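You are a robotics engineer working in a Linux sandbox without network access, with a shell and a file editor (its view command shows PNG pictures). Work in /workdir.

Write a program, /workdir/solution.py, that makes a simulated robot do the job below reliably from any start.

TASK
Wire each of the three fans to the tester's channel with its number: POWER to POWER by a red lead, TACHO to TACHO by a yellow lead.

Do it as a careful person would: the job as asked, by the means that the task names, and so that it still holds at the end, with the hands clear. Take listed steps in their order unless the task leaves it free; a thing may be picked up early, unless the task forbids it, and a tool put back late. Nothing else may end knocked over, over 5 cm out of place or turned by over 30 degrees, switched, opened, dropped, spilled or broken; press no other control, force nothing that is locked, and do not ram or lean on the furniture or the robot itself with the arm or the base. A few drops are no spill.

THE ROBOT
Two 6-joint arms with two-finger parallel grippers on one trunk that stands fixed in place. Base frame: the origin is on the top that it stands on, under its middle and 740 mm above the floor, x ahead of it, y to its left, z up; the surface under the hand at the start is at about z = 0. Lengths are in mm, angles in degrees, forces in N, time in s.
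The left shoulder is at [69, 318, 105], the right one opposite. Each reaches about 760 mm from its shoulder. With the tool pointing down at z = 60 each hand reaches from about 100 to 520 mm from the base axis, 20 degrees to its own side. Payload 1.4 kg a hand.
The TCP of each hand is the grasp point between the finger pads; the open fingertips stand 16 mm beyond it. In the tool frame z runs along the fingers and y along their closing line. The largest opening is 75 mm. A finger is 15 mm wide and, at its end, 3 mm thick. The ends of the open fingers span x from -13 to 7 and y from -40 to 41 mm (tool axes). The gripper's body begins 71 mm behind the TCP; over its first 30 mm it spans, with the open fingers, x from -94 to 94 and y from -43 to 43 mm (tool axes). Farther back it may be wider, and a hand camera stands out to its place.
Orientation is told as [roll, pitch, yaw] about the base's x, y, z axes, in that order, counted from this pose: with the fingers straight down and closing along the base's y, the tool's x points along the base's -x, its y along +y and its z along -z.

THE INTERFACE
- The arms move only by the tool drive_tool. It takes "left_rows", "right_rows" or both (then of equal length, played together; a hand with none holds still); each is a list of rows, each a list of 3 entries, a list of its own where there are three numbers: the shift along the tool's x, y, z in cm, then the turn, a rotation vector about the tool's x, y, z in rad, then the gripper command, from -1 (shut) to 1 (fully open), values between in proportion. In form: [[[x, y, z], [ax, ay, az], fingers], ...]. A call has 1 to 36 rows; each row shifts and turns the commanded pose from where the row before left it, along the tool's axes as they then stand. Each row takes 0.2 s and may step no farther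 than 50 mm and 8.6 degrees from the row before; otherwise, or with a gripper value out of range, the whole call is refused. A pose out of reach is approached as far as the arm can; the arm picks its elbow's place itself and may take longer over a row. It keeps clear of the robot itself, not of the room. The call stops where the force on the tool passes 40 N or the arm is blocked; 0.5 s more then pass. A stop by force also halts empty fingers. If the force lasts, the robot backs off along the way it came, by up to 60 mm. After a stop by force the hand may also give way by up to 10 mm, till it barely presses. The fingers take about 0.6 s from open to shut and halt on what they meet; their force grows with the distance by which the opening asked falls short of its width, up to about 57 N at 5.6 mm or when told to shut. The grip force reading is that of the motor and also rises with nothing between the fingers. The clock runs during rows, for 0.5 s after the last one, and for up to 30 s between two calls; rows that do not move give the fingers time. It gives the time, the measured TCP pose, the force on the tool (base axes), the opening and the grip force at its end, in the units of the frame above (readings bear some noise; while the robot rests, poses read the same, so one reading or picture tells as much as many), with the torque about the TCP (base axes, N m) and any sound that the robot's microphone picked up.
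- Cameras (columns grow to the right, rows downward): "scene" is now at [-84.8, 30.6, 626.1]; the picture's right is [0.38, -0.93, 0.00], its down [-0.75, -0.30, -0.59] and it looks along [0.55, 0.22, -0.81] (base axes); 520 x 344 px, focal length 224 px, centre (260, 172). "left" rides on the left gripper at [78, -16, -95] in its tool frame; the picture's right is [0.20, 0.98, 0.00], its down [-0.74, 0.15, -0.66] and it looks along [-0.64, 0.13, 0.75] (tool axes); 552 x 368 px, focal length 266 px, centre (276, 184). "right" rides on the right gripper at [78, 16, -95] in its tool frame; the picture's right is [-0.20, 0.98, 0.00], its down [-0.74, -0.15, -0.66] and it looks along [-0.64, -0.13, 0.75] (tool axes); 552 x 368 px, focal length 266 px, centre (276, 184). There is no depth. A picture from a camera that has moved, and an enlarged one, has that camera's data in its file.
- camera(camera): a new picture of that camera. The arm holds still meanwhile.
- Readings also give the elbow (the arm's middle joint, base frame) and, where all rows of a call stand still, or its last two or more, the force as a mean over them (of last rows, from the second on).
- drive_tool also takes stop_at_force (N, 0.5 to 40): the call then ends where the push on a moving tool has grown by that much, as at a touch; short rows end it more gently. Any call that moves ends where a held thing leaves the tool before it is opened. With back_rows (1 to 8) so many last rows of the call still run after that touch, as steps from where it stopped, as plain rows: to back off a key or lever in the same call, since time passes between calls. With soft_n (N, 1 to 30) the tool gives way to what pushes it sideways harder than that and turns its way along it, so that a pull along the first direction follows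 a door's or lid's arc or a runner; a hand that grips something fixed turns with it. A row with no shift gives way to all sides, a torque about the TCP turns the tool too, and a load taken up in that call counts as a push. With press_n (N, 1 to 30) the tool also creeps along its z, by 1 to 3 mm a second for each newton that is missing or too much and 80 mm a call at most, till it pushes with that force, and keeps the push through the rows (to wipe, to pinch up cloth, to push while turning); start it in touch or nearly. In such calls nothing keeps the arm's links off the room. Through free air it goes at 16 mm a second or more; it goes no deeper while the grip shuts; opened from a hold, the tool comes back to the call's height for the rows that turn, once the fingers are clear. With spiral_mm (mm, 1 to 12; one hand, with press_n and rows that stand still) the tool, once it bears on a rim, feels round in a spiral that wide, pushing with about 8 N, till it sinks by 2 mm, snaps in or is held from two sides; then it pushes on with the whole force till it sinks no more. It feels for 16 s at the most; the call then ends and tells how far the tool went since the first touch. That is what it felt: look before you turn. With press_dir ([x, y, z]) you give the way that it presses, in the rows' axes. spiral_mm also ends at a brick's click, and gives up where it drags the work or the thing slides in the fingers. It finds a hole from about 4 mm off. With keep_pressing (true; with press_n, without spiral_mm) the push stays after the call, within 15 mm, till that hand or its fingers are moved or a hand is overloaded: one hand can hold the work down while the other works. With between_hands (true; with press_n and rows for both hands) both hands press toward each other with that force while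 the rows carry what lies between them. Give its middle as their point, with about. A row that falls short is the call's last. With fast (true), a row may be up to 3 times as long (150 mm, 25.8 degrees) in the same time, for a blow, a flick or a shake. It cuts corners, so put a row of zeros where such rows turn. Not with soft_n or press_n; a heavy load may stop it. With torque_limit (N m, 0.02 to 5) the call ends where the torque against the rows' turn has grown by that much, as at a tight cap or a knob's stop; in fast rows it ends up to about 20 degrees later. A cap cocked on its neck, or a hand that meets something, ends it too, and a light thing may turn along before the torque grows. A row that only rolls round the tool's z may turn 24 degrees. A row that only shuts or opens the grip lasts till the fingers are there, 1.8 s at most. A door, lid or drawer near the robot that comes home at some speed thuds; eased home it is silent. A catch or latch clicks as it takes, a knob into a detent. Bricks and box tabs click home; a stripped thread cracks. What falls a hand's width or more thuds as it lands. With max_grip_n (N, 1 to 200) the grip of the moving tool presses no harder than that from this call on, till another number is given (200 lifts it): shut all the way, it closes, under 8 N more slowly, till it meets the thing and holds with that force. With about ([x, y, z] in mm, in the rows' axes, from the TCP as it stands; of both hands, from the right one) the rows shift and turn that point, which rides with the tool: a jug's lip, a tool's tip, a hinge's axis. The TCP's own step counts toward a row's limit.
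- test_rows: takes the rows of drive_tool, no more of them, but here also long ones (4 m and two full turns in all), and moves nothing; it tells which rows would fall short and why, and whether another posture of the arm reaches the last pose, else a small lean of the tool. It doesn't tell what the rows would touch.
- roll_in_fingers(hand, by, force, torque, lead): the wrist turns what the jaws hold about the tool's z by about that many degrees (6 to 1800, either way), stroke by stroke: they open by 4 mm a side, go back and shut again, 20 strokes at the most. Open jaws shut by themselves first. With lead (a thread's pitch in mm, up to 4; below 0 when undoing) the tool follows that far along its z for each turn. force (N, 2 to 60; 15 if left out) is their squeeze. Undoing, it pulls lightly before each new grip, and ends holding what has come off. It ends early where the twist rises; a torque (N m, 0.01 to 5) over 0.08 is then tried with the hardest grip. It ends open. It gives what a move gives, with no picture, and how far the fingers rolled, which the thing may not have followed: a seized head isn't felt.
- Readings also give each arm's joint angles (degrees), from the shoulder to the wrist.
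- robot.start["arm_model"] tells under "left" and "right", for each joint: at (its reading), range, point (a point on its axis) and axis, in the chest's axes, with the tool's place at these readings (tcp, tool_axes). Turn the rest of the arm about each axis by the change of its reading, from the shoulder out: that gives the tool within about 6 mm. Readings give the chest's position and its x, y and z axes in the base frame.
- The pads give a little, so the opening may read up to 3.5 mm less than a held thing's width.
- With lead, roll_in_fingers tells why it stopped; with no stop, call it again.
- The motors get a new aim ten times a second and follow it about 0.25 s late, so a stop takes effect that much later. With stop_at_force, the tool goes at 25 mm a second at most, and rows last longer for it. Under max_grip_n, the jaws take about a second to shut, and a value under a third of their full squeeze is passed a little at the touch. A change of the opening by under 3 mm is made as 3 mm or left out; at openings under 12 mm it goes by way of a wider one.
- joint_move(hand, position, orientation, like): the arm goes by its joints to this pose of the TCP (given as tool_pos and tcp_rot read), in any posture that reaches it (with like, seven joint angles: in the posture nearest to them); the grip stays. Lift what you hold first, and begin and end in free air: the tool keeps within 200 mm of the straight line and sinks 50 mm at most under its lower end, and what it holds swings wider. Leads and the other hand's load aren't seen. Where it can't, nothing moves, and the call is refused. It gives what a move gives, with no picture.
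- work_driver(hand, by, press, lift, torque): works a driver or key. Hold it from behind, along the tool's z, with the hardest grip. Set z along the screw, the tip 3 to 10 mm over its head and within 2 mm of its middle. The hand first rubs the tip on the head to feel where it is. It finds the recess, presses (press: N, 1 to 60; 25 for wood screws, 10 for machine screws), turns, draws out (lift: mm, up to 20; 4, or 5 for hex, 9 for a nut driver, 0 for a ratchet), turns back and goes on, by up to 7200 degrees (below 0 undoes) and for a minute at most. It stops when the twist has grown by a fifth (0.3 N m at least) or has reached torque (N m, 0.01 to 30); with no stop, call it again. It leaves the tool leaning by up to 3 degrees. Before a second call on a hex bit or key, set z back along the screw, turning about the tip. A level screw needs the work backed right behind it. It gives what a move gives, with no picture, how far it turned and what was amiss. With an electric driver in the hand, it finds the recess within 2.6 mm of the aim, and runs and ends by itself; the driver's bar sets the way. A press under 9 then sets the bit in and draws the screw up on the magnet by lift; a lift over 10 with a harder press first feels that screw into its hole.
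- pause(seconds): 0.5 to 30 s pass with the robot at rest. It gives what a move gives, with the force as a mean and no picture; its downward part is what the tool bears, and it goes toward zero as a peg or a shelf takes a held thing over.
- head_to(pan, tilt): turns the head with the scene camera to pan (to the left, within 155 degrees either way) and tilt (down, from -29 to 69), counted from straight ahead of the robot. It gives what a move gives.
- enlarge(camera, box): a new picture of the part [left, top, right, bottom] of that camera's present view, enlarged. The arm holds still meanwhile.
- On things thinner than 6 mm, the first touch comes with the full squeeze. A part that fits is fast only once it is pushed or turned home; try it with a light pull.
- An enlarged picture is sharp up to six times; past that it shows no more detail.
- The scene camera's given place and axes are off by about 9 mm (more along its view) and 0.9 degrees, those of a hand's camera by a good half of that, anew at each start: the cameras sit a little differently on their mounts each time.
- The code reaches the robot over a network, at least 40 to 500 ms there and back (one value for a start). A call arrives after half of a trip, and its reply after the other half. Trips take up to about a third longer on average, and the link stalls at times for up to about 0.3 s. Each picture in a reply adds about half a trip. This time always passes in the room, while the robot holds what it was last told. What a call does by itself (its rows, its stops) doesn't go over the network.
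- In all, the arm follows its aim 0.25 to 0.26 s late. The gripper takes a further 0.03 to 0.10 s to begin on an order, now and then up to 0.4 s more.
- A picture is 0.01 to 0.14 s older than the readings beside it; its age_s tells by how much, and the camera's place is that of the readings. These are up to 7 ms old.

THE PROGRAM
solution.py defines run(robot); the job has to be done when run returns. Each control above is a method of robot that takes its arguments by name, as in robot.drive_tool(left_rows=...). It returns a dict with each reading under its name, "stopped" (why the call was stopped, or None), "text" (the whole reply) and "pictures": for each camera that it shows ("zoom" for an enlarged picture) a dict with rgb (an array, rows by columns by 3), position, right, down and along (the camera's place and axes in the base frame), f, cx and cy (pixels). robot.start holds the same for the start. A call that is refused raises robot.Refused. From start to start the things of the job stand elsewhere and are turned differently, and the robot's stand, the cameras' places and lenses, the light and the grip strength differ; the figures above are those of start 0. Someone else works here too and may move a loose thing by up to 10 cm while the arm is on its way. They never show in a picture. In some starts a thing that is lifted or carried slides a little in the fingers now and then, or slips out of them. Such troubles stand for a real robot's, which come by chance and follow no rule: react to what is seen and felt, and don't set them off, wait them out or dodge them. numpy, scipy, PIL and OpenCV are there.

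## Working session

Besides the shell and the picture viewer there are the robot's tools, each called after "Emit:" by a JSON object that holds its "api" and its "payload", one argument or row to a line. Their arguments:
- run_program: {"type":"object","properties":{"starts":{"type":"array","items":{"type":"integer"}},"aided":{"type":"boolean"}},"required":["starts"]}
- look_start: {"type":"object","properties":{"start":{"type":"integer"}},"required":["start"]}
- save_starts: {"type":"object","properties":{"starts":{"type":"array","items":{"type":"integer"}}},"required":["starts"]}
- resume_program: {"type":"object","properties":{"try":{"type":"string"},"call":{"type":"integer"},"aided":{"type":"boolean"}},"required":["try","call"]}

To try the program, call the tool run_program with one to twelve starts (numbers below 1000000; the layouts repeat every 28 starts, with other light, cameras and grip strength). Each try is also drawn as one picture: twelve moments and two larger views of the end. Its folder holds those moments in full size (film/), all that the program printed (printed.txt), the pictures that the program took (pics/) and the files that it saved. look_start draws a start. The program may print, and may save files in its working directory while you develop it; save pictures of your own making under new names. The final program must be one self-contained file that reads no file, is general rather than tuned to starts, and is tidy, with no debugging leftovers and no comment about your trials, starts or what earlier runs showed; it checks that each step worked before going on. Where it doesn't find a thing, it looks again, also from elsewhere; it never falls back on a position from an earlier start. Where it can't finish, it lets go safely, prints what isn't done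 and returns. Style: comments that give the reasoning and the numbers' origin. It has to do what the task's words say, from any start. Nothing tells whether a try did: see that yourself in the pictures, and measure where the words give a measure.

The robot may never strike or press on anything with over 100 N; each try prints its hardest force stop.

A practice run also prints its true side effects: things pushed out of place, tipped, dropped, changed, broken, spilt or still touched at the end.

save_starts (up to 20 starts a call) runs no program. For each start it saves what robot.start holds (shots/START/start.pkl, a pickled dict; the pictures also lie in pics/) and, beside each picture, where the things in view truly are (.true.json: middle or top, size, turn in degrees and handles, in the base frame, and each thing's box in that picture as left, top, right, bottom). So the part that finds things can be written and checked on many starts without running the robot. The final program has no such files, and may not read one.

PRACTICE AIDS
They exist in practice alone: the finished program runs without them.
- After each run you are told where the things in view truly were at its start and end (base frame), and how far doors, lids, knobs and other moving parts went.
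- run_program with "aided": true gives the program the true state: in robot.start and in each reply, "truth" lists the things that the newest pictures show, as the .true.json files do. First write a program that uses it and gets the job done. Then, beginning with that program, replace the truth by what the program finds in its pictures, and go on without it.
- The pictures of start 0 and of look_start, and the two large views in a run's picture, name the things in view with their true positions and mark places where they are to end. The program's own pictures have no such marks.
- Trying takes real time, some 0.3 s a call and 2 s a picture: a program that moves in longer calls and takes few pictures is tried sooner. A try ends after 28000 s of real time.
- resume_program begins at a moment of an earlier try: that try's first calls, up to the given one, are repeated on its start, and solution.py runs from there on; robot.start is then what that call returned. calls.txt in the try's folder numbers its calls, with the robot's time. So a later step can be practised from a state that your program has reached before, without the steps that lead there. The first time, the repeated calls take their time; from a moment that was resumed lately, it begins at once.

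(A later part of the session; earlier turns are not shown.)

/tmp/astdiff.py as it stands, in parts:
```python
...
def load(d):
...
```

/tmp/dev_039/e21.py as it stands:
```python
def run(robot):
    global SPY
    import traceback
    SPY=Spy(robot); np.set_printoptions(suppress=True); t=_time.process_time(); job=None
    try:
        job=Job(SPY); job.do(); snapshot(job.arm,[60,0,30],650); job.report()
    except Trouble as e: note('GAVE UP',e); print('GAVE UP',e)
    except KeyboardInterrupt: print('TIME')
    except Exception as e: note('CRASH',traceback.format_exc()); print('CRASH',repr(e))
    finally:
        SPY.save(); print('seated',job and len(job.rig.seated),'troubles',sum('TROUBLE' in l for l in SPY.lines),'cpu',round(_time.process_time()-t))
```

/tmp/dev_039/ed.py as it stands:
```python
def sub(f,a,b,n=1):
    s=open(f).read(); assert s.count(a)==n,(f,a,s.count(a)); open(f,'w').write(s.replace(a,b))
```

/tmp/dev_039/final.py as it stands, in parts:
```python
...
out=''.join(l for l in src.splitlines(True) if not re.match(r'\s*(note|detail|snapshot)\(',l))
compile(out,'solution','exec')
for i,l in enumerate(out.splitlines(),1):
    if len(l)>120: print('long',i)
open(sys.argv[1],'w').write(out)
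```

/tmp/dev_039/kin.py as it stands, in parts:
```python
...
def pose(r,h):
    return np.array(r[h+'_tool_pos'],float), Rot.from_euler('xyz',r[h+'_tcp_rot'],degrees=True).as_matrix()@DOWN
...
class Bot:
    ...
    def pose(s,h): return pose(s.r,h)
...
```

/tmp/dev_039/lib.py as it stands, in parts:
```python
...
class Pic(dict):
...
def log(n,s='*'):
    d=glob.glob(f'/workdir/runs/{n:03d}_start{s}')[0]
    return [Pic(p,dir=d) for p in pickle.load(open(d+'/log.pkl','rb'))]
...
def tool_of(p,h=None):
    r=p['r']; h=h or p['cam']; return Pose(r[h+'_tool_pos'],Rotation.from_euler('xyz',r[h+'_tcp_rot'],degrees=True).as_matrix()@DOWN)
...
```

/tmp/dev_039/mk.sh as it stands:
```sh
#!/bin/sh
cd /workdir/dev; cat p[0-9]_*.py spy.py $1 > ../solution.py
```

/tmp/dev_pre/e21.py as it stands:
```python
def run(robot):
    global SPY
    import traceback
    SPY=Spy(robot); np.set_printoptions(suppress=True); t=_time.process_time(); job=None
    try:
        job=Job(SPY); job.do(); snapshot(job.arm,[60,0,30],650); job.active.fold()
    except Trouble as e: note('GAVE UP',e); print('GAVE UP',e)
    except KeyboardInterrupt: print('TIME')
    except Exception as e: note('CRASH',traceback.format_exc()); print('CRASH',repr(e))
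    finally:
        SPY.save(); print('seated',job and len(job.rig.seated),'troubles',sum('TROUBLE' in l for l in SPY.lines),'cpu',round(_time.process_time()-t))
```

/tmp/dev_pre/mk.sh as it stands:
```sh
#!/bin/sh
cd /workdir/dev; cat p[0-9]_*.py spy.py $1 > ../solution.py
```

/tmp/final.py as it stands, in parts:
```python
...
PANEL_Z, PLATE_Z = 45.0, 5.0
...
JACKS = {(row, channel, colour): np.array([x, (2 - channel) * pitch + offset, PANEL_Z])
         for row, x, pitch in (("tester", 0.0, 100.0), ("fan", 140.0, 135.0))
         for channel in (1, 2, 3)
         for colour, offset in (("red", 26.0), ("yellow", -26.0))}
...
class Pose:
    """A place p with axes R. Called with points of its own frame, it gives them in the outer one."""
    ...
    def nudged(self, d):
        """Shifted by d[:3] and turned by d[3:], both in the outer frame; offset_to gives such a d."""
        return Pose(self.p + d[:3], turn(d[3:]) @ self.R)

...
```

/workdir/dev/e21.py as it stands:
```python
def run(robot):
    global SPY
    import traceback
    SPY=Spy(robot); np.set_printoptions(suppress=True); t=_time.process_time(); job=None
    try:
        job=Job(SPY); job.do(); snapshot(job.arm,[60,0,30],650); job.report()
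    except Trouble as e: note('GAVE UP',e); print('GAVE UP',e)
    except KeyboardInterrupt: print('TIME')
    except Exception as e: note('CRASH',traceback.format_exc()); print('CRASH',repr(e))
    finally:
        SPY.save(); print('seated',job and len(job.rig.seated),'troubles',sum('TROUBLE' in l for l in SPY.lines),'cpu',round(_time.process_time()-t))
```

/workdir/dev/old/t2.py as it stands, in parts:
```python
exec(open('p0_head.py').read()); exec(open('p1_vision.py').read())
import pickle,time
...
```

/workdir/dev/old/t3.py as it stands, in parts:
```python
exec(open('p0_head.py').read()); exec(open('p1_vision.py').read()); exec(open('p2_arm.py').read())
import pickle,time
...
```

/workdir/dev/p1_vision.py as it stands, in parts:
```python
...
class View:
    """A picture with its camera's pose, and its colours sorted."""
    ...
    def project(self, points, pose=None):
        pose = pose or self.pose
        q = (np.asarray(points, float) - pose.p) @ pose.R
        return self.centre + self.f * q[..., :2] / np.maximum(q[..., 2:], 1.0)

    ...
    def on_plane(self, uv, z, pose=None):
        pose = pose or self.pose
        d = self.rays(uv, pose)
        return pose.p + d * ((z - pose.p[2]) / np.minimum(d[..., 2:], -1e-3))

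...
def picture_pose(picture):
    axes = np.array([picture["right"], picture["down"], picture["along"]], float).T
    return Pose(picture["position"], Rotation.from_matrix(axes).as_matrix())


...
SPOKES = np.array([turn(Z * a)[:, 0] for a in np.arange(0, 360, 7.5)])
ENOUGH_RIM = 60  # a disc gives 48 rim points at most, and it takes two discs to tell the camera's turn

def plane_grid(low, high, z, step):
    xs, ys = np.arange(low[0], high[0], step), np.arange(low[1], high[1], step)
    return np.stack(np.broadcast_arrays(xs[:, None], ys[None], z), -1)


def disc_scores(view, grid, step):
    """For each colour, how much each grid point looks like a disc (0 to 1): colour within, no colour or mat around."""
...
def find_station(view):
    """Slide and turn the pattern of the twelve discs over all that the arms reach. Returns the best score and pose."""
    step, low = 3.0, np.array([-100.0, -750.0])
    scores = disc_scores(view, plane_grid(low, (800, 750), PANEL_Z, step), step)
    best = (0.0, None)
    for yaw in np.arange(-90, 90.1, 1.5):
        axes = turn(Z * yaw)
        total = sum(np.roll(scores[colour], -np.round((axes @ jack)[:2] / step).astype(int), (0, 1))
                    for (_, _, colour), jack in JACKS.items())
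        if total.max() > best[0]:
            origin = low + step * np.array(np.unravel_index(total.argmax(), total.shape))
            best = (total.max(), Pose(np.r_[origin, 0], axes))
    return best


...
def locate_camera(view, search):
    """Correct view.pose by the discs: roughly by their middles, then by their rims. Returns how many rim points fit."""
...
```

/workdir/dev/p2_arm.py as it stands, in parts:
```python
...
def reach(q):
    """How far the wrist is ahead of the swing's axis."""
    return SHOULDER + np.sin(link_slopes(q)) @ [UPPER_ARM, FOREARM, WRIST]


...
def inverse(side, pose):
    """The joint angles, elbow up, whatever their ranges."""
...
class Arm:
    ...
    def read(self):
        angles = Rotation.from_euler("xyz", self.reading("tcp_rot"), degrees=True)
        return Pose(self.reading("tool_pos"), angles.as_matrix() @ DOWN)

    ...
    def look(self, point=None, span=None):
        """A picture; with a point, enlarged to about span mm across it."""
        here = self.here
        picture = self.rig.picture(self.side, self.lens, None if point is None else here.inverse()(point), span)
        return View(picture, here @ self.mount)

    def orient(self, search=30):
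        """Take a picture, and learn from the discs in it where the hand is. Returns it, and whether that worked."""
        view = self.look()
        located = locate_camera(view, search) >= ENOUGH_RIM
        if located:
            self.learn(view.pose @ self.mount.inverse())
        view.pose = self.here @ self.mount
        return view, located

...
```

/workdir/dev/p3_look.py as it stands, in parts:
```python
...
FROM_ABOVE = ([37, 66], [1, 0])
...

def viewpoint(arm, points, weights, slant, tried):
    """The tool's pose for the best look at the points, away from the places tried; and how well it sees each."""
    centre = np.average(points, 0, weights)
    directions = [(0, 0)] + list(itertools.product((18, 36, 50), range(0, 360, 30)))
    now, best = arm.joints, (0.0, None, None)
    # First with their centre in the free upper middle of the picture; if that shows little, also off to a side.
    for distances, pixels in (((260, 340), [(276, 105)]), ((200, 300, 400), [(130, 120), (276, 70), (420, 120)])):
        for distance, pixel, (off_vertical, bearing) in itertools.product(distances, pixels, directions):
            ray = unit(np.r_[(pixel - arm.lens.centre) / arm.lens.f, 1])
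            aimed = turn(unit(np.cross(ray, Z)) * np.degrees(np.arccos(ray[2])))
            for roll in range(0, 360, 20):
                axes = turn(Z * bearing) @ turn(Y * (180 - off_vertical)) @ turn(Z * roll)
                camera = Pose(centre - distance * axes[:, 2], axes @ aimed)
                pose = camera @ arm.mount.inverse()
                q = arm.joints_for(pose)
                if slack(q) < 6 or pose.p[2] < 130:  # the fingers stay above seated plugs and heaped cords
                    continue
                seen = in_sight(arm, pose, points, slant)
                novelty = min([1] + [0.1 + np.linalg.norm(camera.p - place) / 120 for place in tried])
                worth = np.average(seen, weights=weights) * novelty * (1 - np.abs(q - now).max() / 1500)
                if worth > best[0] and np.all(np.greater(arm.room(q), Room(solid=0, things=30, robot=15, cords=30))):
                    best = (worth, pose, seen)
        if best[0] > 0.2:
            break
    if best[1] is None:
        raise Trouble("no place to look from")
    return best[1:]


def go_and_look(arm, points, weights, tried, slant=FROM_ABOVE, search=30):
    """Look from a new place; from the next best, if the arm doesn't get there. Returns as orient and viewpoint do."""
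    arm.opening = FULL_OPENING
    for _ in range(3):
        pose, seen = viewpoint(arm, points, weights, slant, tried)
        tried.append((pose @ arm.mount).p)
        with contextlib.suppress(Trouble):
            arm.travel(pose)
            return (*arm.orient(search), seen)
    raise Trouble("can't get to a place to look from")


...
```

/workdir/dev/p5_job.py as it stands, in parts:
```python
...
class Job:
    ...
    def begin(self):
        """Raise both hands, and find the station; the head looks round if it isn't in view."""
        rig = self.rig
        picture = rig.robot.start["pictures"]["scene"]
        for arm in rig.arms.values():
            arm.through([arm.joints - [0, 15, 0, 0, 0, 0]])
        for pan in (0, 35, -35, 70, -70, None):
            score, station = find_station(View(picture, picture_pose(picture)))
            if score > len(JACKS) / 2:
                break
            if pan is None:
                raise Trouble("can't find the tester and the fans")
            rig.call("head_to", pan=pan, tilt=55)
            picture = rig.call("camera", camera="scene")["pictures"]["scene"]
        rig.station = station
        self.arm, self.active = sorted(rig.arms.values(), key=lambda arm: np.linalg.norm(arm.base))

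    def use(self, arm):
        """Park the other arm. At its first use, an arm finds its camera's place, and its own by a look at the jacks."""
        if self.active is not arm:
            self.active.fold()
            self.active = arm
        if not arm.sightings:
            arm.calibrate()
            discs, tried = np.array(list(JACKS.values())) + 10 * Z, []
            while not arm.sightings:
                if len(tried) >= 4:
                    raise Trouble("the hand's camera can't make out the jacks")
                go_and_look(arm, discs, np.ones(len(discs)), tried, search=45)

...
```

```bash
cd /workdir/dev; PYTHONPATH=. python3 - <<'EOF'
from ed import sub
sub('p1_vision.py','''ENOUGH_RIM = 60 ''','''ENOUGH_DISCS = 4.5  # a pattern that is off by one channel still matches four of them
ENOUGH_RIM = 60 ''')
sub('p1_vision.py','''    """Slide and turn the pattern of the twelve discs over all that the arms reach. Returns the best score and pose."""
    step, low = 3.0, np.array([-100.0, -750.0])
    scores = disc_scores(view, plane_grid(low, (800, 750), PANEL_Z, step), step)
    best = (0.0, None)''','''    """Slide and turn the pattern of the twelve discs over all that the arms reach. Returns its pose, or None."""
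    step, low = 3.0, np.array([-150.0, -750.0])
    scores = disc_scores(view, plane_grid(low, (800, 750), PANEL_Z, step), step)
    best = (ENOUGH_DISCS, None)''')
sub('p1_vision.py','''            best = (total.max(), Pose(np.r_[origin, 0], axes))
    return best
''','''            best = (total.max(), Pose(np.r_[origin, 0], axes))
    return best[1]
''')
sub('p2_arm.py','''        view = self.look()
        located =''','''        view = self.look()
        if not self.sightings:  # till then, arm and scene camera together may be off by half the discs' spacing
            search, station = 45, find_station(view)
            view.pose = station.inverse() @ view.pose if station else view.pose
        located =''')
sub('p3_look.py','''tried, slant=FROM_ABOVE, search=30):''','''tried, slant=FROM_ABOVE):''')
sub('p3_look.py','''arm.orient(search), seen''','''arm.orient(), seen''')
sub('p5_job.py''',''', tried, search=45)''',''', tried)''')
sub('p5_job.py','''            score, station = find_station(View(picture, picture_pose(picture)))
            if score > len(JACKS) / 2:
                break''','''            rig.station = find_station(View(picture, picture_pose(picture)))
            if rig.station:
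                break''')
sub('p5_job.py','''        rig.station = station
''','')
EOF
python3 final.py /tmp/final.py; python3 names.py /tmp/final.py
cat > /tmp/t6.py <<'EOF'
exec(open('/workdir/dev/lib.py').read())
from multiprocessing import Pool
def lock(d):
    L=[Pic(p) for p in pickle.load(open(d+'/log.pkl','rb'))]; out=[]; real=[]
    for side in ('left','right'):
        P=[p for p in L if 'errors' in p and p['cam']==side]
        if not P: continue
        p=next(p for p in P if np.any(p['errors'])); true=Pose(*p['pose']); rng=np.random.default_rng(1)
        g=Pose(*P[0]['station']).inverse()@tool_of(p)@Pose(*p['mount']); v=View(p,true)
        real.append(round(float(np.linalg.norm(v.on_plane(v.project([70,0,45]),45,g)-[70,0,45]))))
        for size in (0,30,55,70):
            for k in range(2):
                a=rng.uniform(0,7); h=true.nudged(np.r_[size*np.cos(a),size*np.sin(a),rng.normal()*8,rng.normal(size=3)*1.5]) if size else g
                v=View(p,h); st=find_station(v)
                if st: v.pose=st.inverse()@v.pose
                n=locate_camera(v,45); out.append((size,bool(st),0 if n<60 else 1 if np.linalg.norm(v.pose.p-true.p)<6 else -1))
    return out,real
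with Pool(2) as P: Q=P.map(lock,sorted(glob.glob('/workdir/runs/03[89]_start*')))
R=np.array(sum((q[0] for q in Q),[])); print(sorted(sum((q[1] for q in Q),[])))
for size in (0,30,55,70):
    r=R[R[:,0]==size]; print(size,'pattern',r[:,1].sum(),[int((r[:,2]==k).sum()) for k in (1,0,-1)])
EOF
time python3 /tmp/t6.py
```

```text
undefined set()
unused ['run']
[5, 6, 6, 6, 6, 7, 7, 7, 8, 8, 8, 11, 12, 12, 13, 13, 13, 15, 15, 15, 18, 18, 18, 18, 23, 25, 26, 26, 26, 32, 34, 34, 36, 37, 37, 39, 43, 58]
0 pattern 68 [76, 0, 0]
30 pattern 70 [76, 0, 0]
55 pattern 76 [76, 0, 0]
70 pattern 63 [72, 2, 2]
real	0m28.654s
user	0m55.108s
sys	0m0.986s
```

```bash
cd /workdir/dev; ./mk.sh e21.py; python3 names.py ../solution.py; rm -rf /tmp/dev_040; cp -r /workdir/dev /tmp/dev_040
```

```text
undefined set()
unused ['run', 'run']
```

Emit:
{"api": "run_program", "payload": {
  "starts": [29,38,48,50,51,52,55,57,60,64,65,72]
}}

```text
start 29: the program ran to its end; ended at 1229 s after 677 calls; force stops 0; side effects: none; picture: runs/043_start29/film.png
truly, at the start (base frame, mm): red test lead middle [283.0, 603.0, 3.0]; red plug middle [263.0, 501.0, 7.0], turned -77.0 degrees; red plug middle [311.0, 503.0, 7.0], turned -77.0 degrees; red test lead middle [428.0, -173.0, 3.0]; red plug middle [371.0, -88.0, 7.0], turned -71.0 degrees; red plug middle [416.0, -71.0, 7.0], turned -31.0 degrees; red test lead middle [523.0, 589.0, 3.0]; red plug middle [498.0, 488.0, 7.0], turned -80.0 degrees; red plug middle [546.0, 488.0, 7.0], turned -80.0 degrees; yellow test lead middle [205.0, -162.0, 3.0]; yellow plug middle [202.0, -57.0, 7.0], turned -100.0 degrees; yellow plug middle [249.0, -67.0, 7.0], turned -107.0 degrees; yellow test lead middle [404.0,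 528.0, 3.0]; yellow plug middle [376.0, 426.0, 7.0], turned -87.0 degrees; yellow plug middle [424.0, 424.0, 7.0], turned 88.0 degrees; yellow test lead middle [486.0, -129.0, 3.0]
truly, at the end (base frame, mm): red test lead middle [359.0, 242.0, 140.0]; red plug middle [417.0, 221.0, 60.0], turned -180.0 degrees; red plug middle [278.0, 221.0, 60.0], turned 0.0 degrees; red test lead middle [367.0, 92.0, 112.0]; red plug middle [418.0, 86.0, 60.0], turned 0.0 degrees; red plug middle [278.0, 121.0, 60.0], turned -91.0 degrees; red test lead middle [377.0, 345.0, 77.0]; red plug middle [418.0, 356.0, 60.0], turned 160.0 degrees; red plug middle [276.0, 321.0, 59.0], turned -120.0 degrees; yellow test lead middle [359.0, 151.0, 140.0]; yellow plug middle [417.0, 169.0, 57.0], turned -2.0 degrees; yellow plug middle [277.0, 169.0, 57.0], turned 179.0 degrees; yellow test lead middle [357.0, 309.0, 99.0]; yellow plug middle [417.0, 304.0, 57.0], turned -179.0 degrees; yellow plug middle [277.0, 269.0, 57.0], turned -81.0 degrees; yellow test lead middle [349.0, 54.0, 92.0]
All twelve plugs have snapped home.
seated 12 troubles 0 cpu 49

start 38: the program ran to its end; ended at 1337 s after 698 calls; force stops 0; side effects: none; picture: runs/043_start38/film.png
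truly, at the start (base frame, mm): red test lead middle [131.0, 462.0, 3.0]; red plug middle [164.0, 364.0, 7.0], turned -48.0 degrees; red plug middle [205.0, 390.0, 7.0], turned -47.0 degrees; red test lead middle [360.0, -193.0, 3.0]; red plug middle [351.0, -91.0, 7.0], turned -94.0 degrees; red plug middle [398.0, -97.0, 7.0], turned -81.0 degrees; red test lead middle [563.0, 542.0, 3.0]; red plug middle [526.0, 445.0, 7.0], turned -88.0 degrees; yellow test lead middle [293.0, -156.0, 3.0]; yellow plug middle [253.0, -59.0, 7.0], turned -79.0 degrees; yellow plug middle [300.0, -51.0, 7.0], turned -86.0 degrees; yellow test lead middle [317.0, 572.0, 3.0]; yellow plug middle [355.0, 473.0, 7.0], turned -50.0 degrees; yellow plug middle [395.0, 500.0, 7.0], turned -65.0 degrees; yellow test lead middle [490.0, -140.0, 3.0]; yellow plug middle [509.0, -37.0, 7.0], turned -111.0 degrees
truly, at the end (base frame, mm): red test lead middle [365.0, 267.0, 83.0]; red plug middle [277.0, 221.0, 59.0], turned -180.0 degrees; red plug middle [417.0, 221.0, 60.0], turned -179.0 degrees; red test lead middle [373.0, 85.0, 97.0]; red plug middle [418.0, 86.0, 60.0], turned 0.0 degrees; red plug middle [278.0, 121.0, 60.0], turned -91.0 degrees; red test lead middle [376.0, 347.0, 77.0]; red plug middle [417.0, 356.0, 59.0], turned 171.0 degrees; red plug middle [277.0, 321.0, 59.0], turned -109.0 degrees; yellow test lead middle [357.0, 155.0, 142.0]; yellow plug middle [417.0, 169.0, 57.0], turned -1.0 degrees; yellow plug middle [277.0, 169.0, 57.0], turned -180.0 degrees; yellow test lead middle [372.0, 307.0, 75.0]; yellow plug middle [417.0, 304.0, 57.0], turned 121.0 degrees; yellow plug middle [277.0, 269.0, 57.0], turned -9.0 degrees; yellow test lead middle [365.0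, 81.0, 75.0]
All twelve plugs have snapped home.
seated 12 troubles 0 cpu 49

start 48: the program ran to its end; ended at 1345 s after 743 calls; force stops 0; side effects: none; picture: runs/043_start48/film.png
truly, at the start (base frame, mm): red test lead middle [284.0, 83.0, 3.0]; red plug middle [205.0, 17.0, 7.0], turned -115.0 degrees; red plug middle [244.0, -12.0, 7.0], turned -116.0 degrees; red test lead middle [316.0, -610.0, 5.0]; red plug middle [303.0, -511.0, 7.0], turned -15.0 degrees; red plug middle [351.0, -511.0, 7.0], turned 24.0 degrees; red test lead middle [526.0, 59.0, 3.0]; red plug middle [467.0, -26.0, 7.0], turned -101.0 degrees; red plug middle [512.0, -43.0, 7.0], turned -101.0 degrees; yellow test lead middle [250.0, -644.0, 4.0]; yellow plug middle [176.0, -565.0, 7.0], turned 28.0 degrees; yellow plug middle [219.0, -548.0, 7.0], turned -56.0 degrees; yellow test lead middle [314.0, 10.0, 3.0]; yellow plug middle [300.0, -97.0, 7.0], turned 61.0 degrees; yellow plug middle [341.0, -72.0, 7.0], turned -126.0 degrees; yellow test lead middle [509.0, -720.0, 3.0]
truly, at the end (base frame, mm): red test lead middle [360.0, -240.0, 97.0]; red plug middle [417.0, -279.0, 60.0], turned -179.0 degrees; red test lead middle [379.0, -401.0, 77.0]; red plug middle [418.0, -414.0, 60.0], turned 59.0 degrees; red test lead middle [383.0, -152.0, 81.0]; red plug middle [418.0, -144.0, 60.0], turned 171.0 degrees; red plug middle [276.0, -179.0, 60.0], turned -89.0 degrees; yellow test lead middle [370.0, -351.0, 73.0]; yellow plug middle [417.0, -331.0, 57.0], turned 0.0 degrees; yellow test lead middle [361.0, -183.0, 72.0]; yellow plug middle [417.0, -196.0, 57.0], turned -178.0 degrees; yellow plug middle [277.0, -231.0, 57.0], turned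 0.0 degrees; yellow test lead middle [387.0, -461.0, 95.0]; yellow plug middle [417.0, -466.0, 57.0], turned -2.0 degrees; yellow plug middle [277.0, -431.0, 57.0], turned -92.0 degrees
red lead 2: missed the red plug
All twelve plugs have snapped home.
seated 12 troubles 1 cpu 53

start 50: the program ran to its end; ended at 1410 s after 689 calls; force stops 0; side effects: none; picture: runs/043_start50/film.png
truly, at the start (base frame, mm): red test lead middle [141.0, 518.0, 3.0]; red plug middle [198.0, 432.0, 7.0], turned -59.0 degrees; red test lead middle [397.0, -184.0, 3.0]; red plug middle [374.0, -84.0, 7.0], turned -86.0 degrees; red plug middle [422.0, -83.0, 7.0], turned -73.0 degrees; red test lead middle [587.0, 493.0, 3.0]; yellow test lead middle [280.0, -135.0, 3.0]; yellow plug middle [211.0, -55.0, 7.0], turned -61.0 degrees; yellow plug middle [254.0, -33.0, 7.0], turned -68.0 degrees; yellow test lead middle [369.0, 532.0, 3.0]; yellow plug middle [304.0, 449.0, 7.0], turned -109.0 degrees; yellow plug middle [347.0, 429.0, 7.0], turned -125.0 degrees; yellow test lead middle [568.0, -125.0, 3.0]; yellow plug middle [513.0, -35.0, 7.0], turned -70.0 degrees; yellow plug middle [559.0, -20.0, 7.0], turned -77.0 degrees; blue run-in bench bin middle [705.0, -225.0, 50.0], turned -88.0 degrees
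truly, at the end (base frame, mm): red test lead middle [364.0, 262.0, 94.0]; red plug middle [417.0, 221.0, 60.0], turned 180.0 degrees; red plug middle [277.0, 221.0, 59.0], turned 0.0 degrees; red test lead middle [374.0, 95.0, 107.0]; red plug middle [418.0, 86.0, 60.0], turned -1.0 degrees; red plug middle [278.0, 121.0, 60.0], turned -92.0 degrees; red test lead middle [364.0, 356.0, 64.0]; red plug middle [277.0, 321.0, 59.0], turned 60.0 degrees; red plug middle [417.0, 356.0, 59.0], turned 169.0 degrees; yellow test lead middle [361.0, 148.0, 138.0]; yellow plug middle [417.0, 169.0, 57.0], turned -2.0 degrees; yellow plug middle [277.0, 169.0, 57.0], turned 179.0 degrees; yellow test lead middle [365.0, 302.0, 105.0]; yellow plug middle [417.0, 304.0, 57.0], turned -158.0 degrees; yellow plug middle [277.0, 269.0, 57.0], turned -81.0 degrees; yellow test lead middle [374.0, 84.0, 92.0]
All twelve plugs have snapped home.
seated 12 troubles 0 cpu 55

start 51: the program ran to its end; ended at 1258 s after 676 calls; force stops 1, the hardest at 40 N; side effects: none; picture: runs/043_start51/film.png
truly, at the start (base frame, mm): red test lead middle [318.0, 77.0, 3.0]; red plug middle [263.0, -13.0, 7.0], turned 4.0 degrees; red plug middle [310.0, -25.0, 7.0], turned -90.0 degrees; red test lead middle [357.0, -716.0, 3.0]; red plug middle [337.0, -615.0, 7.0], turned -88.0 degrees; red test lead middle [424.0, 50.0, 3.0]; red plug middle [464.0, -45.0, 7.0], turned -54.0 degrees; red plug middle [503.0, -16.0, 7.0], turned -12.0 degrees; yellow test lead middle [248.0, -704.0, 3.0]; yellow plug middle [225.0, -601.0, 7.0], turned -89.0 degrees; yellow plug middle [273.0, -602.0, 7.0], turned -97.0 degrees; yellow test lead middle [373.0, 105.0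, 6.0]; yellow plug middle [351.0, 1.0, 7.0], turned -89.0 degrees; yellow plug middle [398.0, 2.0, 7.0], turned -95.0 degrees; yellow test lead middle [520.0, -668.0, 3.0]; yellow plug middle [481.0, -570.0, 7.0], turned -80.0 degrees
truly, at the end (base frame, mm): red test lead middle [353.0, -272.0, 144.0]; red plug middle [416.0, -279.0, 60.0], turned -179.0 degrees; red test lead middle [379.0, -403.0, 80.0]; red plug middle [418.0, -414.0, 60.0], turned 0.0 degrees; red test lead middle [380.0, -152.0, 81.0]; red plug middle [418.0, -144.0, 60.0], turned 173.0 degrees; red plug middle [276.0, -179.0, 60.0], turned -89.0 degrees; yellow test lead middle [363.0, -357.0, 134.0]; yellow plug middle [417.0, -331.0, 57.0], turned 0.0 degrees; yellow test lead middle [364.0, -201.0, 116.0]; yellow plug middle [417.0, -196.0, 57.0], turned -158.0 degrees; yellow plug middle [277.0, -231.0, 57.0], turned -89.0 degrees; yellow test lead middle [371.0, -476.0, 71.0]; yellow plug middle [417.0, -466.0, 57.0], turned -180.0 degrees
All twelve plugs have snapped home.
seated 12 troubles 0 cpu 49

start 52: the program ran to its end; ended at 1279 s after 684 calls; force stops 0; side effects: none; picture: runs/043_start52/film.png
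truly, at the start (base frame, mm): red test lead middle [217.0, 586.0, 3.0]; red plug middle [199.0, 484.0, 7.0], turned -76.0 degrees; red test lead middle [373.0, -136.0, 3.0]; red plug middle [337.0, -39.0, 7.0], turned -76.0 degrees; red plug middle [385.0, -33.0, 7.0], turned -74.0 degrees; red test lead middle [574.0, 531.0, 3.0]; red plug middle [510.0, 449.0, 7.0], turned -104.0 degrees; yellow test lead middle [220.0, -98.0, 3.0]; yellow plug middle [181.0, 0.0, 7.0], turned -80.0 degrees; yellow plug middle [229.0, 7.0, 7.0], turned -87.0 degrees; yellow test lead middle [419.0, 556.0, 3.0]; yellow plug middle [376.0, 459.0, 7.0], turned -96.0 degrees; yellow plug middle [423.0, 450.0, 7.0], turned -111.0 degrees; yellow test lead middle [590.0, -131.0, 3.0]; yellow plug middle [553.0, -32.0, 7.0], turned 97.0 degrees; yellow plug middle [600.0, -26.0, 7.0], turned -89.0 degrees
truly, at the end (base frame, mm): red test lead middle [368.0, 260.0, 84.0]; red plug middle [417.0, 221.0, 60.0], turned 180.0 degrees; red plug middle [277.0, 221.0, 60.0], turned 0.0 degrees; red test lead middle [362.0, 93.0, 128.0]; red plug middle [416.0, 86.0, 60.0], turned -11.0 degrees; red plug middle [278.0, 121.0, 60.0], turned -92.0 degrees; red test lead middle [376.0, 347.0, 77.0]; red plug middle [418.0, 356.0, 60.0], turned 161.0 degrees; red plug middle [276.0, 321.0, 60.0], turned -110.0 degrees; yellow test lead middle [371.0, 132.0, 101.0]; yellow plug middle [417.0, 169.0, 57.0], turned -3.0 degrees; yellow plug middle [277.0, 169.0, 57.0], turned 179.0 degrees; yellow test lead middle [381.0, 298.0, 81.0]; yellow plug middle [417.0, 304.0, 58.0], turned -179.0 degrees; yellow plug middle [277.0, 269.0, 57.0], turned -81.0 degrees; yellow test lead middle [379.0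, 66.0, 83.0]
All twelve plugs have snapped home.
seated 12 troubles 0 cpu 53

start 55: the program ran to its end; ended at 1611 s after 706 calls; force stops 0; side effects: none; picture: runs/043_start55/film.png
truly, at the start (base frame, mm): red test lead middle [268.0, 594.0, 3.0]; red plug middle [222.0, 502.0, 7.0], turned -93.0 degrees; red plug middle [269.0, 491.0, 7.0], turned -24.0 degrees; red test lead middle [378.0, -217.0, 3.0]; red plug middle [361.0, -115.0, 7.0], turned -90.0 degrees; red plug middle [409.0, -118.0, 7.0], turned -77.0 degrees; red test lead middle [409.0, 590.0, 3.0]; red plug middle [445.0, 493.0, 7.0], turned -46.0 degrees; red plug middle [485.0, 520.0, 7.0], turned -45.0 degrees; yellow test lead middle [257.0, -151.0, 3.0]; yellow plug middle [271.0, -46.0, 7.0], turned -110.0 degrees; yellow plug middle [316.0, -64.0, 7.0], turned -117.0 degrees; yellow test lead middle [300.0, 509.0, 8.0]; yellow plug middle [303.0, 404.0, 7.0], turned -70.0 degrees; yellow plug middle [349.0, 417.0, 7.0], turned 89.0 degrees; yellow test lead middle [582.0, -147.0, 3.0]
truly, at the end (base frame, mm): red test lead middle [353.0, 232.0, 142.0]; red plug middle [416.0, 221.0, 60.0], turned -180.0 degrees; red plug middle [277.0, 221.0, 60.0], turned -1.0 degrees; red test lead middle [362.0, 89.0, 121.0]; red plug middle [416.0, 86.0, 60.0], turned -21.0 degrees; red plug middle [278.0, 121.0, 60.0], turned -91.0 degrees; red test lead middle [375.0, 348.0, 76.0]; red plug middle [418.0, 356.0, 60.0], turned 160.0 degrees; red plug middle [276.0, 321.0, 60.0], turned -110.0 degrees; yellow test lead middle [353.0, 165.0, 149.0]; yellow plug middle [417.0, 169.0, 58.0], turned -8.0 degrees; yellow plug middle [277.0, 169.0, 58.0],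 turned 178.0 degrees; yellow test lead middle [381.0, 294.0, 79.0]; yellow plug middle [417.0, 304.0, 57.0], turned -170.0 degrees; yellow plug middle [277.0, 269.0, 57.0], turned -100.0 degrees; yellow test lead middle [371.0, 27.0, 74.0]
All twelve plugs have snapped home.
seated 12 troubles 0 cpu 50

start 57: the program ran to its end; ended at 2801 s after 1394 calls; force stops 3, the hardest at 47 N; side effects: ri red2 b is still touched; ri red2 is still touched; picture: runs/043_start57/film.png
truly, at the start (base frame, mm): red test lead middle [283.0, 603.0, 3.0]; red plug middle [263.0, 501.0, 7.0], turned -77.0 degrees; red plug middle [311.0, 503.0, 7.0], turned -77.0 degrees; red test lead middle [428.0, -173.0, 3.0]; red plug middle [371.0, -88.0, 7.0], turned -71.0 degrees; red plug middle [416.0, -71.0, 7.0], turned -31.0 degrees; red test lead middle [523.0, 589.0, 3.0]; red plug middle [546.0, 488.0, 7.0], turned -80.0 degrees; yellow test lead middle [205.0, -162.0, 3.0]; yellow plug middle [202.0, -57.0, 7.0], turned -100.0 degrees; yellow plug middle [249.0, -67.0, 7.0], turned -107.0 degrees; yellow test lead middle [404.0, 528.0, 3.0]; yellow plug middle [376.0, 426.0, 7.0], turned -87.0 degrees; yellow plug middle [424.0, 424.0, 7.0], turned 88.0 degrees; yellow test lead middle [486.0, -129.0, 3.0]; yellow plug middle [468.0, -25.0, 7.0], turned 86.0 degrees
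truly, at the end (base frame, mm): red test lead middle [328.0, 201.0, 67.0]; red plug middle [276.0, 221.0, 59.0], turned 95.0 degrees; red plug middle [417.0, 221.0, 59.0], turned -10.0 degrees; red test lead middle [360.0, 95.0, 137.0]; red plug middle [416.0, 87.0, 60.0], turned -2.0 degrees; red plug middle [278.0, 121.0, 60.0], turned -91.0 degrees; red test lead middle [382.0, 349.0, 80.0]; red plug middle [417.0, 356.0, 60.0], turned 161.0 degrees; red plug middle [328.0, 334.0, 39.0], turned 90.0 degrees; yellow test lead middle [372.0, 133.0, 100.0]; yellow plug middle [417.0, 169.0, 57.0], turned -4.0 degrees; yellow plug middle [277.0, 169.0, 57.0], turned 176.0 degrees; yellow test lead middle [346.0, 258.0, 68.0]; yellow plug middle [417.0, 304.0, 57.0], turned -158.0 degrees; yellow plug middle [277.0, 269.0, 58.0], turned -97.0 degrees; yellow test lead middle [366.0, 83.0, 92.0]
red lead 2: the plug doesn't go into POWER of channel 2
red lead 2: the arm was stopped
red lead 1: can't find a loose end of the red lead
red lead 1: can't find a loose end of the red lead
red lead 1: the arm was stopped
red lead 1: the arm was stopped
red lead 1: missed the red plug
red lead 1: the arm was stopped
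TIME
seated 11 troubles 8 cpu 121

start 60: the program ran to its end; ended at 1227 s after 660 calls; force stops 1, the hardest at 40 N; side effects: none; picture: runs/043_start60/film.png
truly, at the start (base frame, mm): red test lead middle [127.0, 548.0, 3.0]; red plug middle [90.0, 451.0, 7.0], turned -87.0 degrees; red plug middle [138.0, 445.0, 7.0], turned -86.0 degrees; red test lead middle [303.0, -116.0, 3.0]; red plug middle [282.0, -15.0, 7.0], turned -88.0 degrees; red plug middle [330.0, -17.0, 7.0], turned -75.0 degrees; red test lead middle [465.0, 561.0, 3.0]; yellow test lead middle [157.0, -106.0, 3.0]; yellow plug middle [131.0, -4.0, 7.0], turned -87.0 degrees; yellow plug middle [179.0, -3.0, 7.0], turned -95.0 degrees; yellow test lead middle [354.0, 652.0, 3.0]; yellow plug middle [294.0, 565.0, 7.0], turned -106.0 degrees; yellow plug middle [339.0, 548.0, 7.0], turned -121.0 degrees; yellow test lead middle [469.0, -102.0, 3.0]; yellow plug middle [490.0, 2.0, 7.0], turned -113.0 degrees; yellow plug middle [533.0, -18.0, 7.0], turned -120.0 degrees
truly, at the end (base frame, mm): red test lead middle [317.0, 304.0, 78.0]; red plug middle [366.0, 271.0, 60.0], turned 180.0 degrees; red plug middle [227.0, 271.0, 59.0], turned 20.0 degrees; red test lead middle [317.0, 140.0, 111.0]; red plug middle [368.0, 136.0, 60.0], turned -20.0 degrees; red plug middle [227.0, 171.0, 59.0], turned -91.0 degrees; red test lead middle [318.0, 407.0, 66.0]; red plug middle [227.0, 371.0, 59.0], turned 71.0 degrees; red plug middle [368.0, 406.0, 60.0], turned 161.0 degrees; yellow test lead middle [302.0, 215.0, 148.0]; yellow plug middle [366.0, 219.0, 58.0], turned -4.0 degrees; yellow plug middle [227.0, 219.0, 58.0], turned 177.0 degrees;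 yellow test lead middle [305.0, 336.0, 139.0]; yellow plug middle [367.0, 354.0, 57.0], turned -157.0 degrees; yellow plug middle [227.0, 319.0, 57.0], turned -128.0 degrees; yellow test lead middle [329.0, 90.0, 78.0]
All twelve plugs have snapped home.
seated 12 troubles 0 cpu 48

start 64: the program ran to its end; ended at 1513 s after 740 calls; force stops 1, the hardest at 40 N; side effects: none; picture: runs/043_start64/film.png
truly, at the start (base frame, mm): red test lead middle [91.0, 84.0, 4.0]; red plug middle [112.0, -21.0, 7.0], turned -168.0 degrees; red plug middle [151.0, 4.0, 7.0], turned -106.0 degrees; red test lead middle [577.0, -378.0, 3.0]; red plug middle [488.0, -326.0, 7.0], turned -40.0 degrees; red plug middle [521.0, -291.0, 7.0], turned 45.0 degrees; red test lead middle [184.0, 164.0, 3.0]; red plug middle [273.0, 111.0, 7.0], turned -7.0 degrees; red plug middle [287.0, 157.0, 7.0], turned -6.0 degrees; yellow test lead middle [526.0, -496.0, 3.0]; yellow plug middle [452.0, -422.0, 7.0], turned -56.0 degrees; yellow test lead middle [152.0, 58.0, 3.0]; yellow plug middle [241.0, 1.0, 7.0], turned -23.0 degrees; yellow plug middle [257.0, 47.0, 7.0], turned -25.0 degrees; yellow test lead middle [745.0, -421.0, 3.0]; yellow plug middle [680.0, -338.0, 7.0], turned -64.0 degrees
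truly, at the end (base frame, mm): red test lead middle [367.0, -116.0, 115.0]; red plug middle [323.0, -213.0, 59.0], turned -135.0 degrees; red plug middle [421.0, -115.0, 60.0], turned -134.0 degrees; red test lead middle [488.0, -244.0, 94.0]; red plug middle [517.0, -209.0, 60.0], turned 35.0 degrees; red plug middle [393.0, -284.0, 59.0], turned -45.0 degrees; red test lead middle [292.0, -52.0, 63.0]; red plug middle [326.0, -19.0, 59.0], turned -154.0 degrees; red plug middle [251.0, -143.0, 59.0], turned -55.0 degrees; yellow test lead middle [418.0, -202.0, 147.0]; yellow plug middle [458.0, -152.0, 57.0], turned 41.0 degrees; yellow plug middle [359.0, -250.0, 59.0], turned -139.0 degrees; yellow test lead middle [325.0, -95.0, 103.0]; yellow plug middle [363.0, -56.0, 57.0], turned -133.0 degrees; yellow plug middle [289.0, -180.0, 57.0], turned -55.0 degrees; yellow test lead middle [491.0, -276.0, 67.0]
yellow lead 3: missed the yellow cord
All twelve plugs have snapped home.
seated 12 troubles 1 cpu 53

start 65: the program ran to its end; ended at 1467 s after 682 calls; force stops 0; side effects: none; picture: runs/043_start65/film.png
truly, at the start (base frame, mm): red test lead middle [108.0, 33.0, 3.0]; red plug middle [132.0, -67.0, 7.0], turned -58.0 degrees; red plug middle [175.0, -46.0, 7.0], turned -48.0 degrees; red test lead middle [573.0, -458.0, 3.0]; red plug middle [528.0, -367.0, 7.0], turned -58.0 degrees; red plug middle [574.0, -353.0, 7.0], turned 85.0 degrees; red test lead middle [339.0, 168.0, 3.0]; red plug middle [422.0, 106.0, 7.0], turned -13.0 degrees; red plug middle [441.0, 151.0, 7.0], turned -12.0 degrees; yellow test lead middle [562.0, -562.0, 3.0]; yellow plug middle [474.0, -503.0, 7.0], turned -34.0 degrees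; yellow plug middle [509.0, -472.0, 7.0], turned -43.0 degrees; yellow test lead middle [94.0, 80.0, 4.0]; yellow plug middle [180.0, 22.0, 7.0], turned -5.0 degrees; yellow plug middle [201.0, 64.0, 7.0], turned 63.0 degrees; yellow test lead middle [667.0, -365.0, 3.0]
truly, at the end (base frame, mm): red test lead middle [365.0, -114.0, 105.0]; red plug middle [322.0, -213.0, 60.0], turned -135.0 degrees; red plug middle [422.0, -115.0, 59.0], turned -134.0 degrees; red test lead middle [478.0, -253.0, 69.0]; red plug middle [516.0, -210.0, 59.0], turned 45.0 degrees; red plug middle [393.0, -285.0, 60.0], turned -46.0 degrees; red test lead middle [279.0, -51.0, 67.0]; red plug middle [251.0, -143.0, 60.0], turned 125.0 degrees; red plug middle [326.0, -19.0, 60.0], turned -144.0 degrees; yellow test lead middle [428.0, -203.0, 141.0]; yellow plug middle [458.0, -151.0, 57.0], turned 44.0 degrees; yellow plug middle [359.0, -250.0, 57.0], turned -135.0 degrees; yellow test lead middle [302.0, -84.0, 74.0]; yellow plug middle [288.0, -180.0, 57.0], turned -145.0 degrees; yellow plug middle [363.0, -56.0, 57.0], turned -63.0 degrees; yellow test lead middle [521.0, -266.0, 80.0]
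yellow lead 2: missed the yellow plug
All twelve plugs have snapped home.
seated 12 troubles 1 cpu 52

start 72: the program ran to its end; ended at 1417 s after 795 calls; force stops 0; side effects: none; picture: runs/043_start72/film.png
truly, at the start (base frame, mm): red test lead middle [215.0, 90.0, 3.0]; red plug middle [220.0, -14.0, 7.0], turned -64.0 degrees; red plug middle [266.0, 0.0, 7.0], turned -63.0 degrees; red test lead middle [285.0, -647.0, 3.0]; red plug middle [274.0, -545.0, 7.0], turned -93.0 degrees; red plug middle [321.0, -550.0, 7.0], turned -80.0 degrees; red test lead middle [457.0, 41.0, 3.0]; red plug middle [448.0, -61.0, 7.0], turned -59.0 degrees; red plug middle [496.0, -54.0, 7.0], turned -12.0 degrees; yellow test lead middle [178.0, -596.0, 3.0]; yellow plug middle [174.0, -491.0, 7.0], turned -99.0 degrees; yellow plug middle [221.0, -500.0, 7.0], turned -107.0 degrees; yellow test lead middle [386.0, 114.0, 3.0]; yellow plug middle [359.0, 13.0, 7.0], turned -100.0 degrees; yellow plug middle [401.0, 9.0, 7.0], turned -102.0 degrees; yellow test lead middle [490.0, -649.0, 3.0]
truly, at the end (base frame, mm): red test lead middle [352.0, -263.0, 143.0]; red plug middle [416.0, -279.0, 60.0], turned -179.0 degrees; red test lead middle [378.0, -406.0, 80.0]; red plug middle [417.0, -413.0, 60.0], turned -1.0 degrees; red test lead middle [370.0, -143.0, 70.0]; red plug middle [417.0, -144.0, 60.0], turned 161.0 degrees; red plug middle [276.0, -179.0, 60.0], turned -89.0 degrees; yellow test lead middle [370.0, -368.0, 83.0]; yellow test lead middle [362.0, -205.0, 122.0]; yellow plug middle [417.0, -196.0, 57.0], turned -157.0 degrees; yellow test lead middle [365.0, -466.0, 59.0]; yellow plug middle [417.0, -466.0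, 58.0], turned 18.0 degrees
All twelve plugs have snapped home.
seated 12 troubles 0 cpu 54
```

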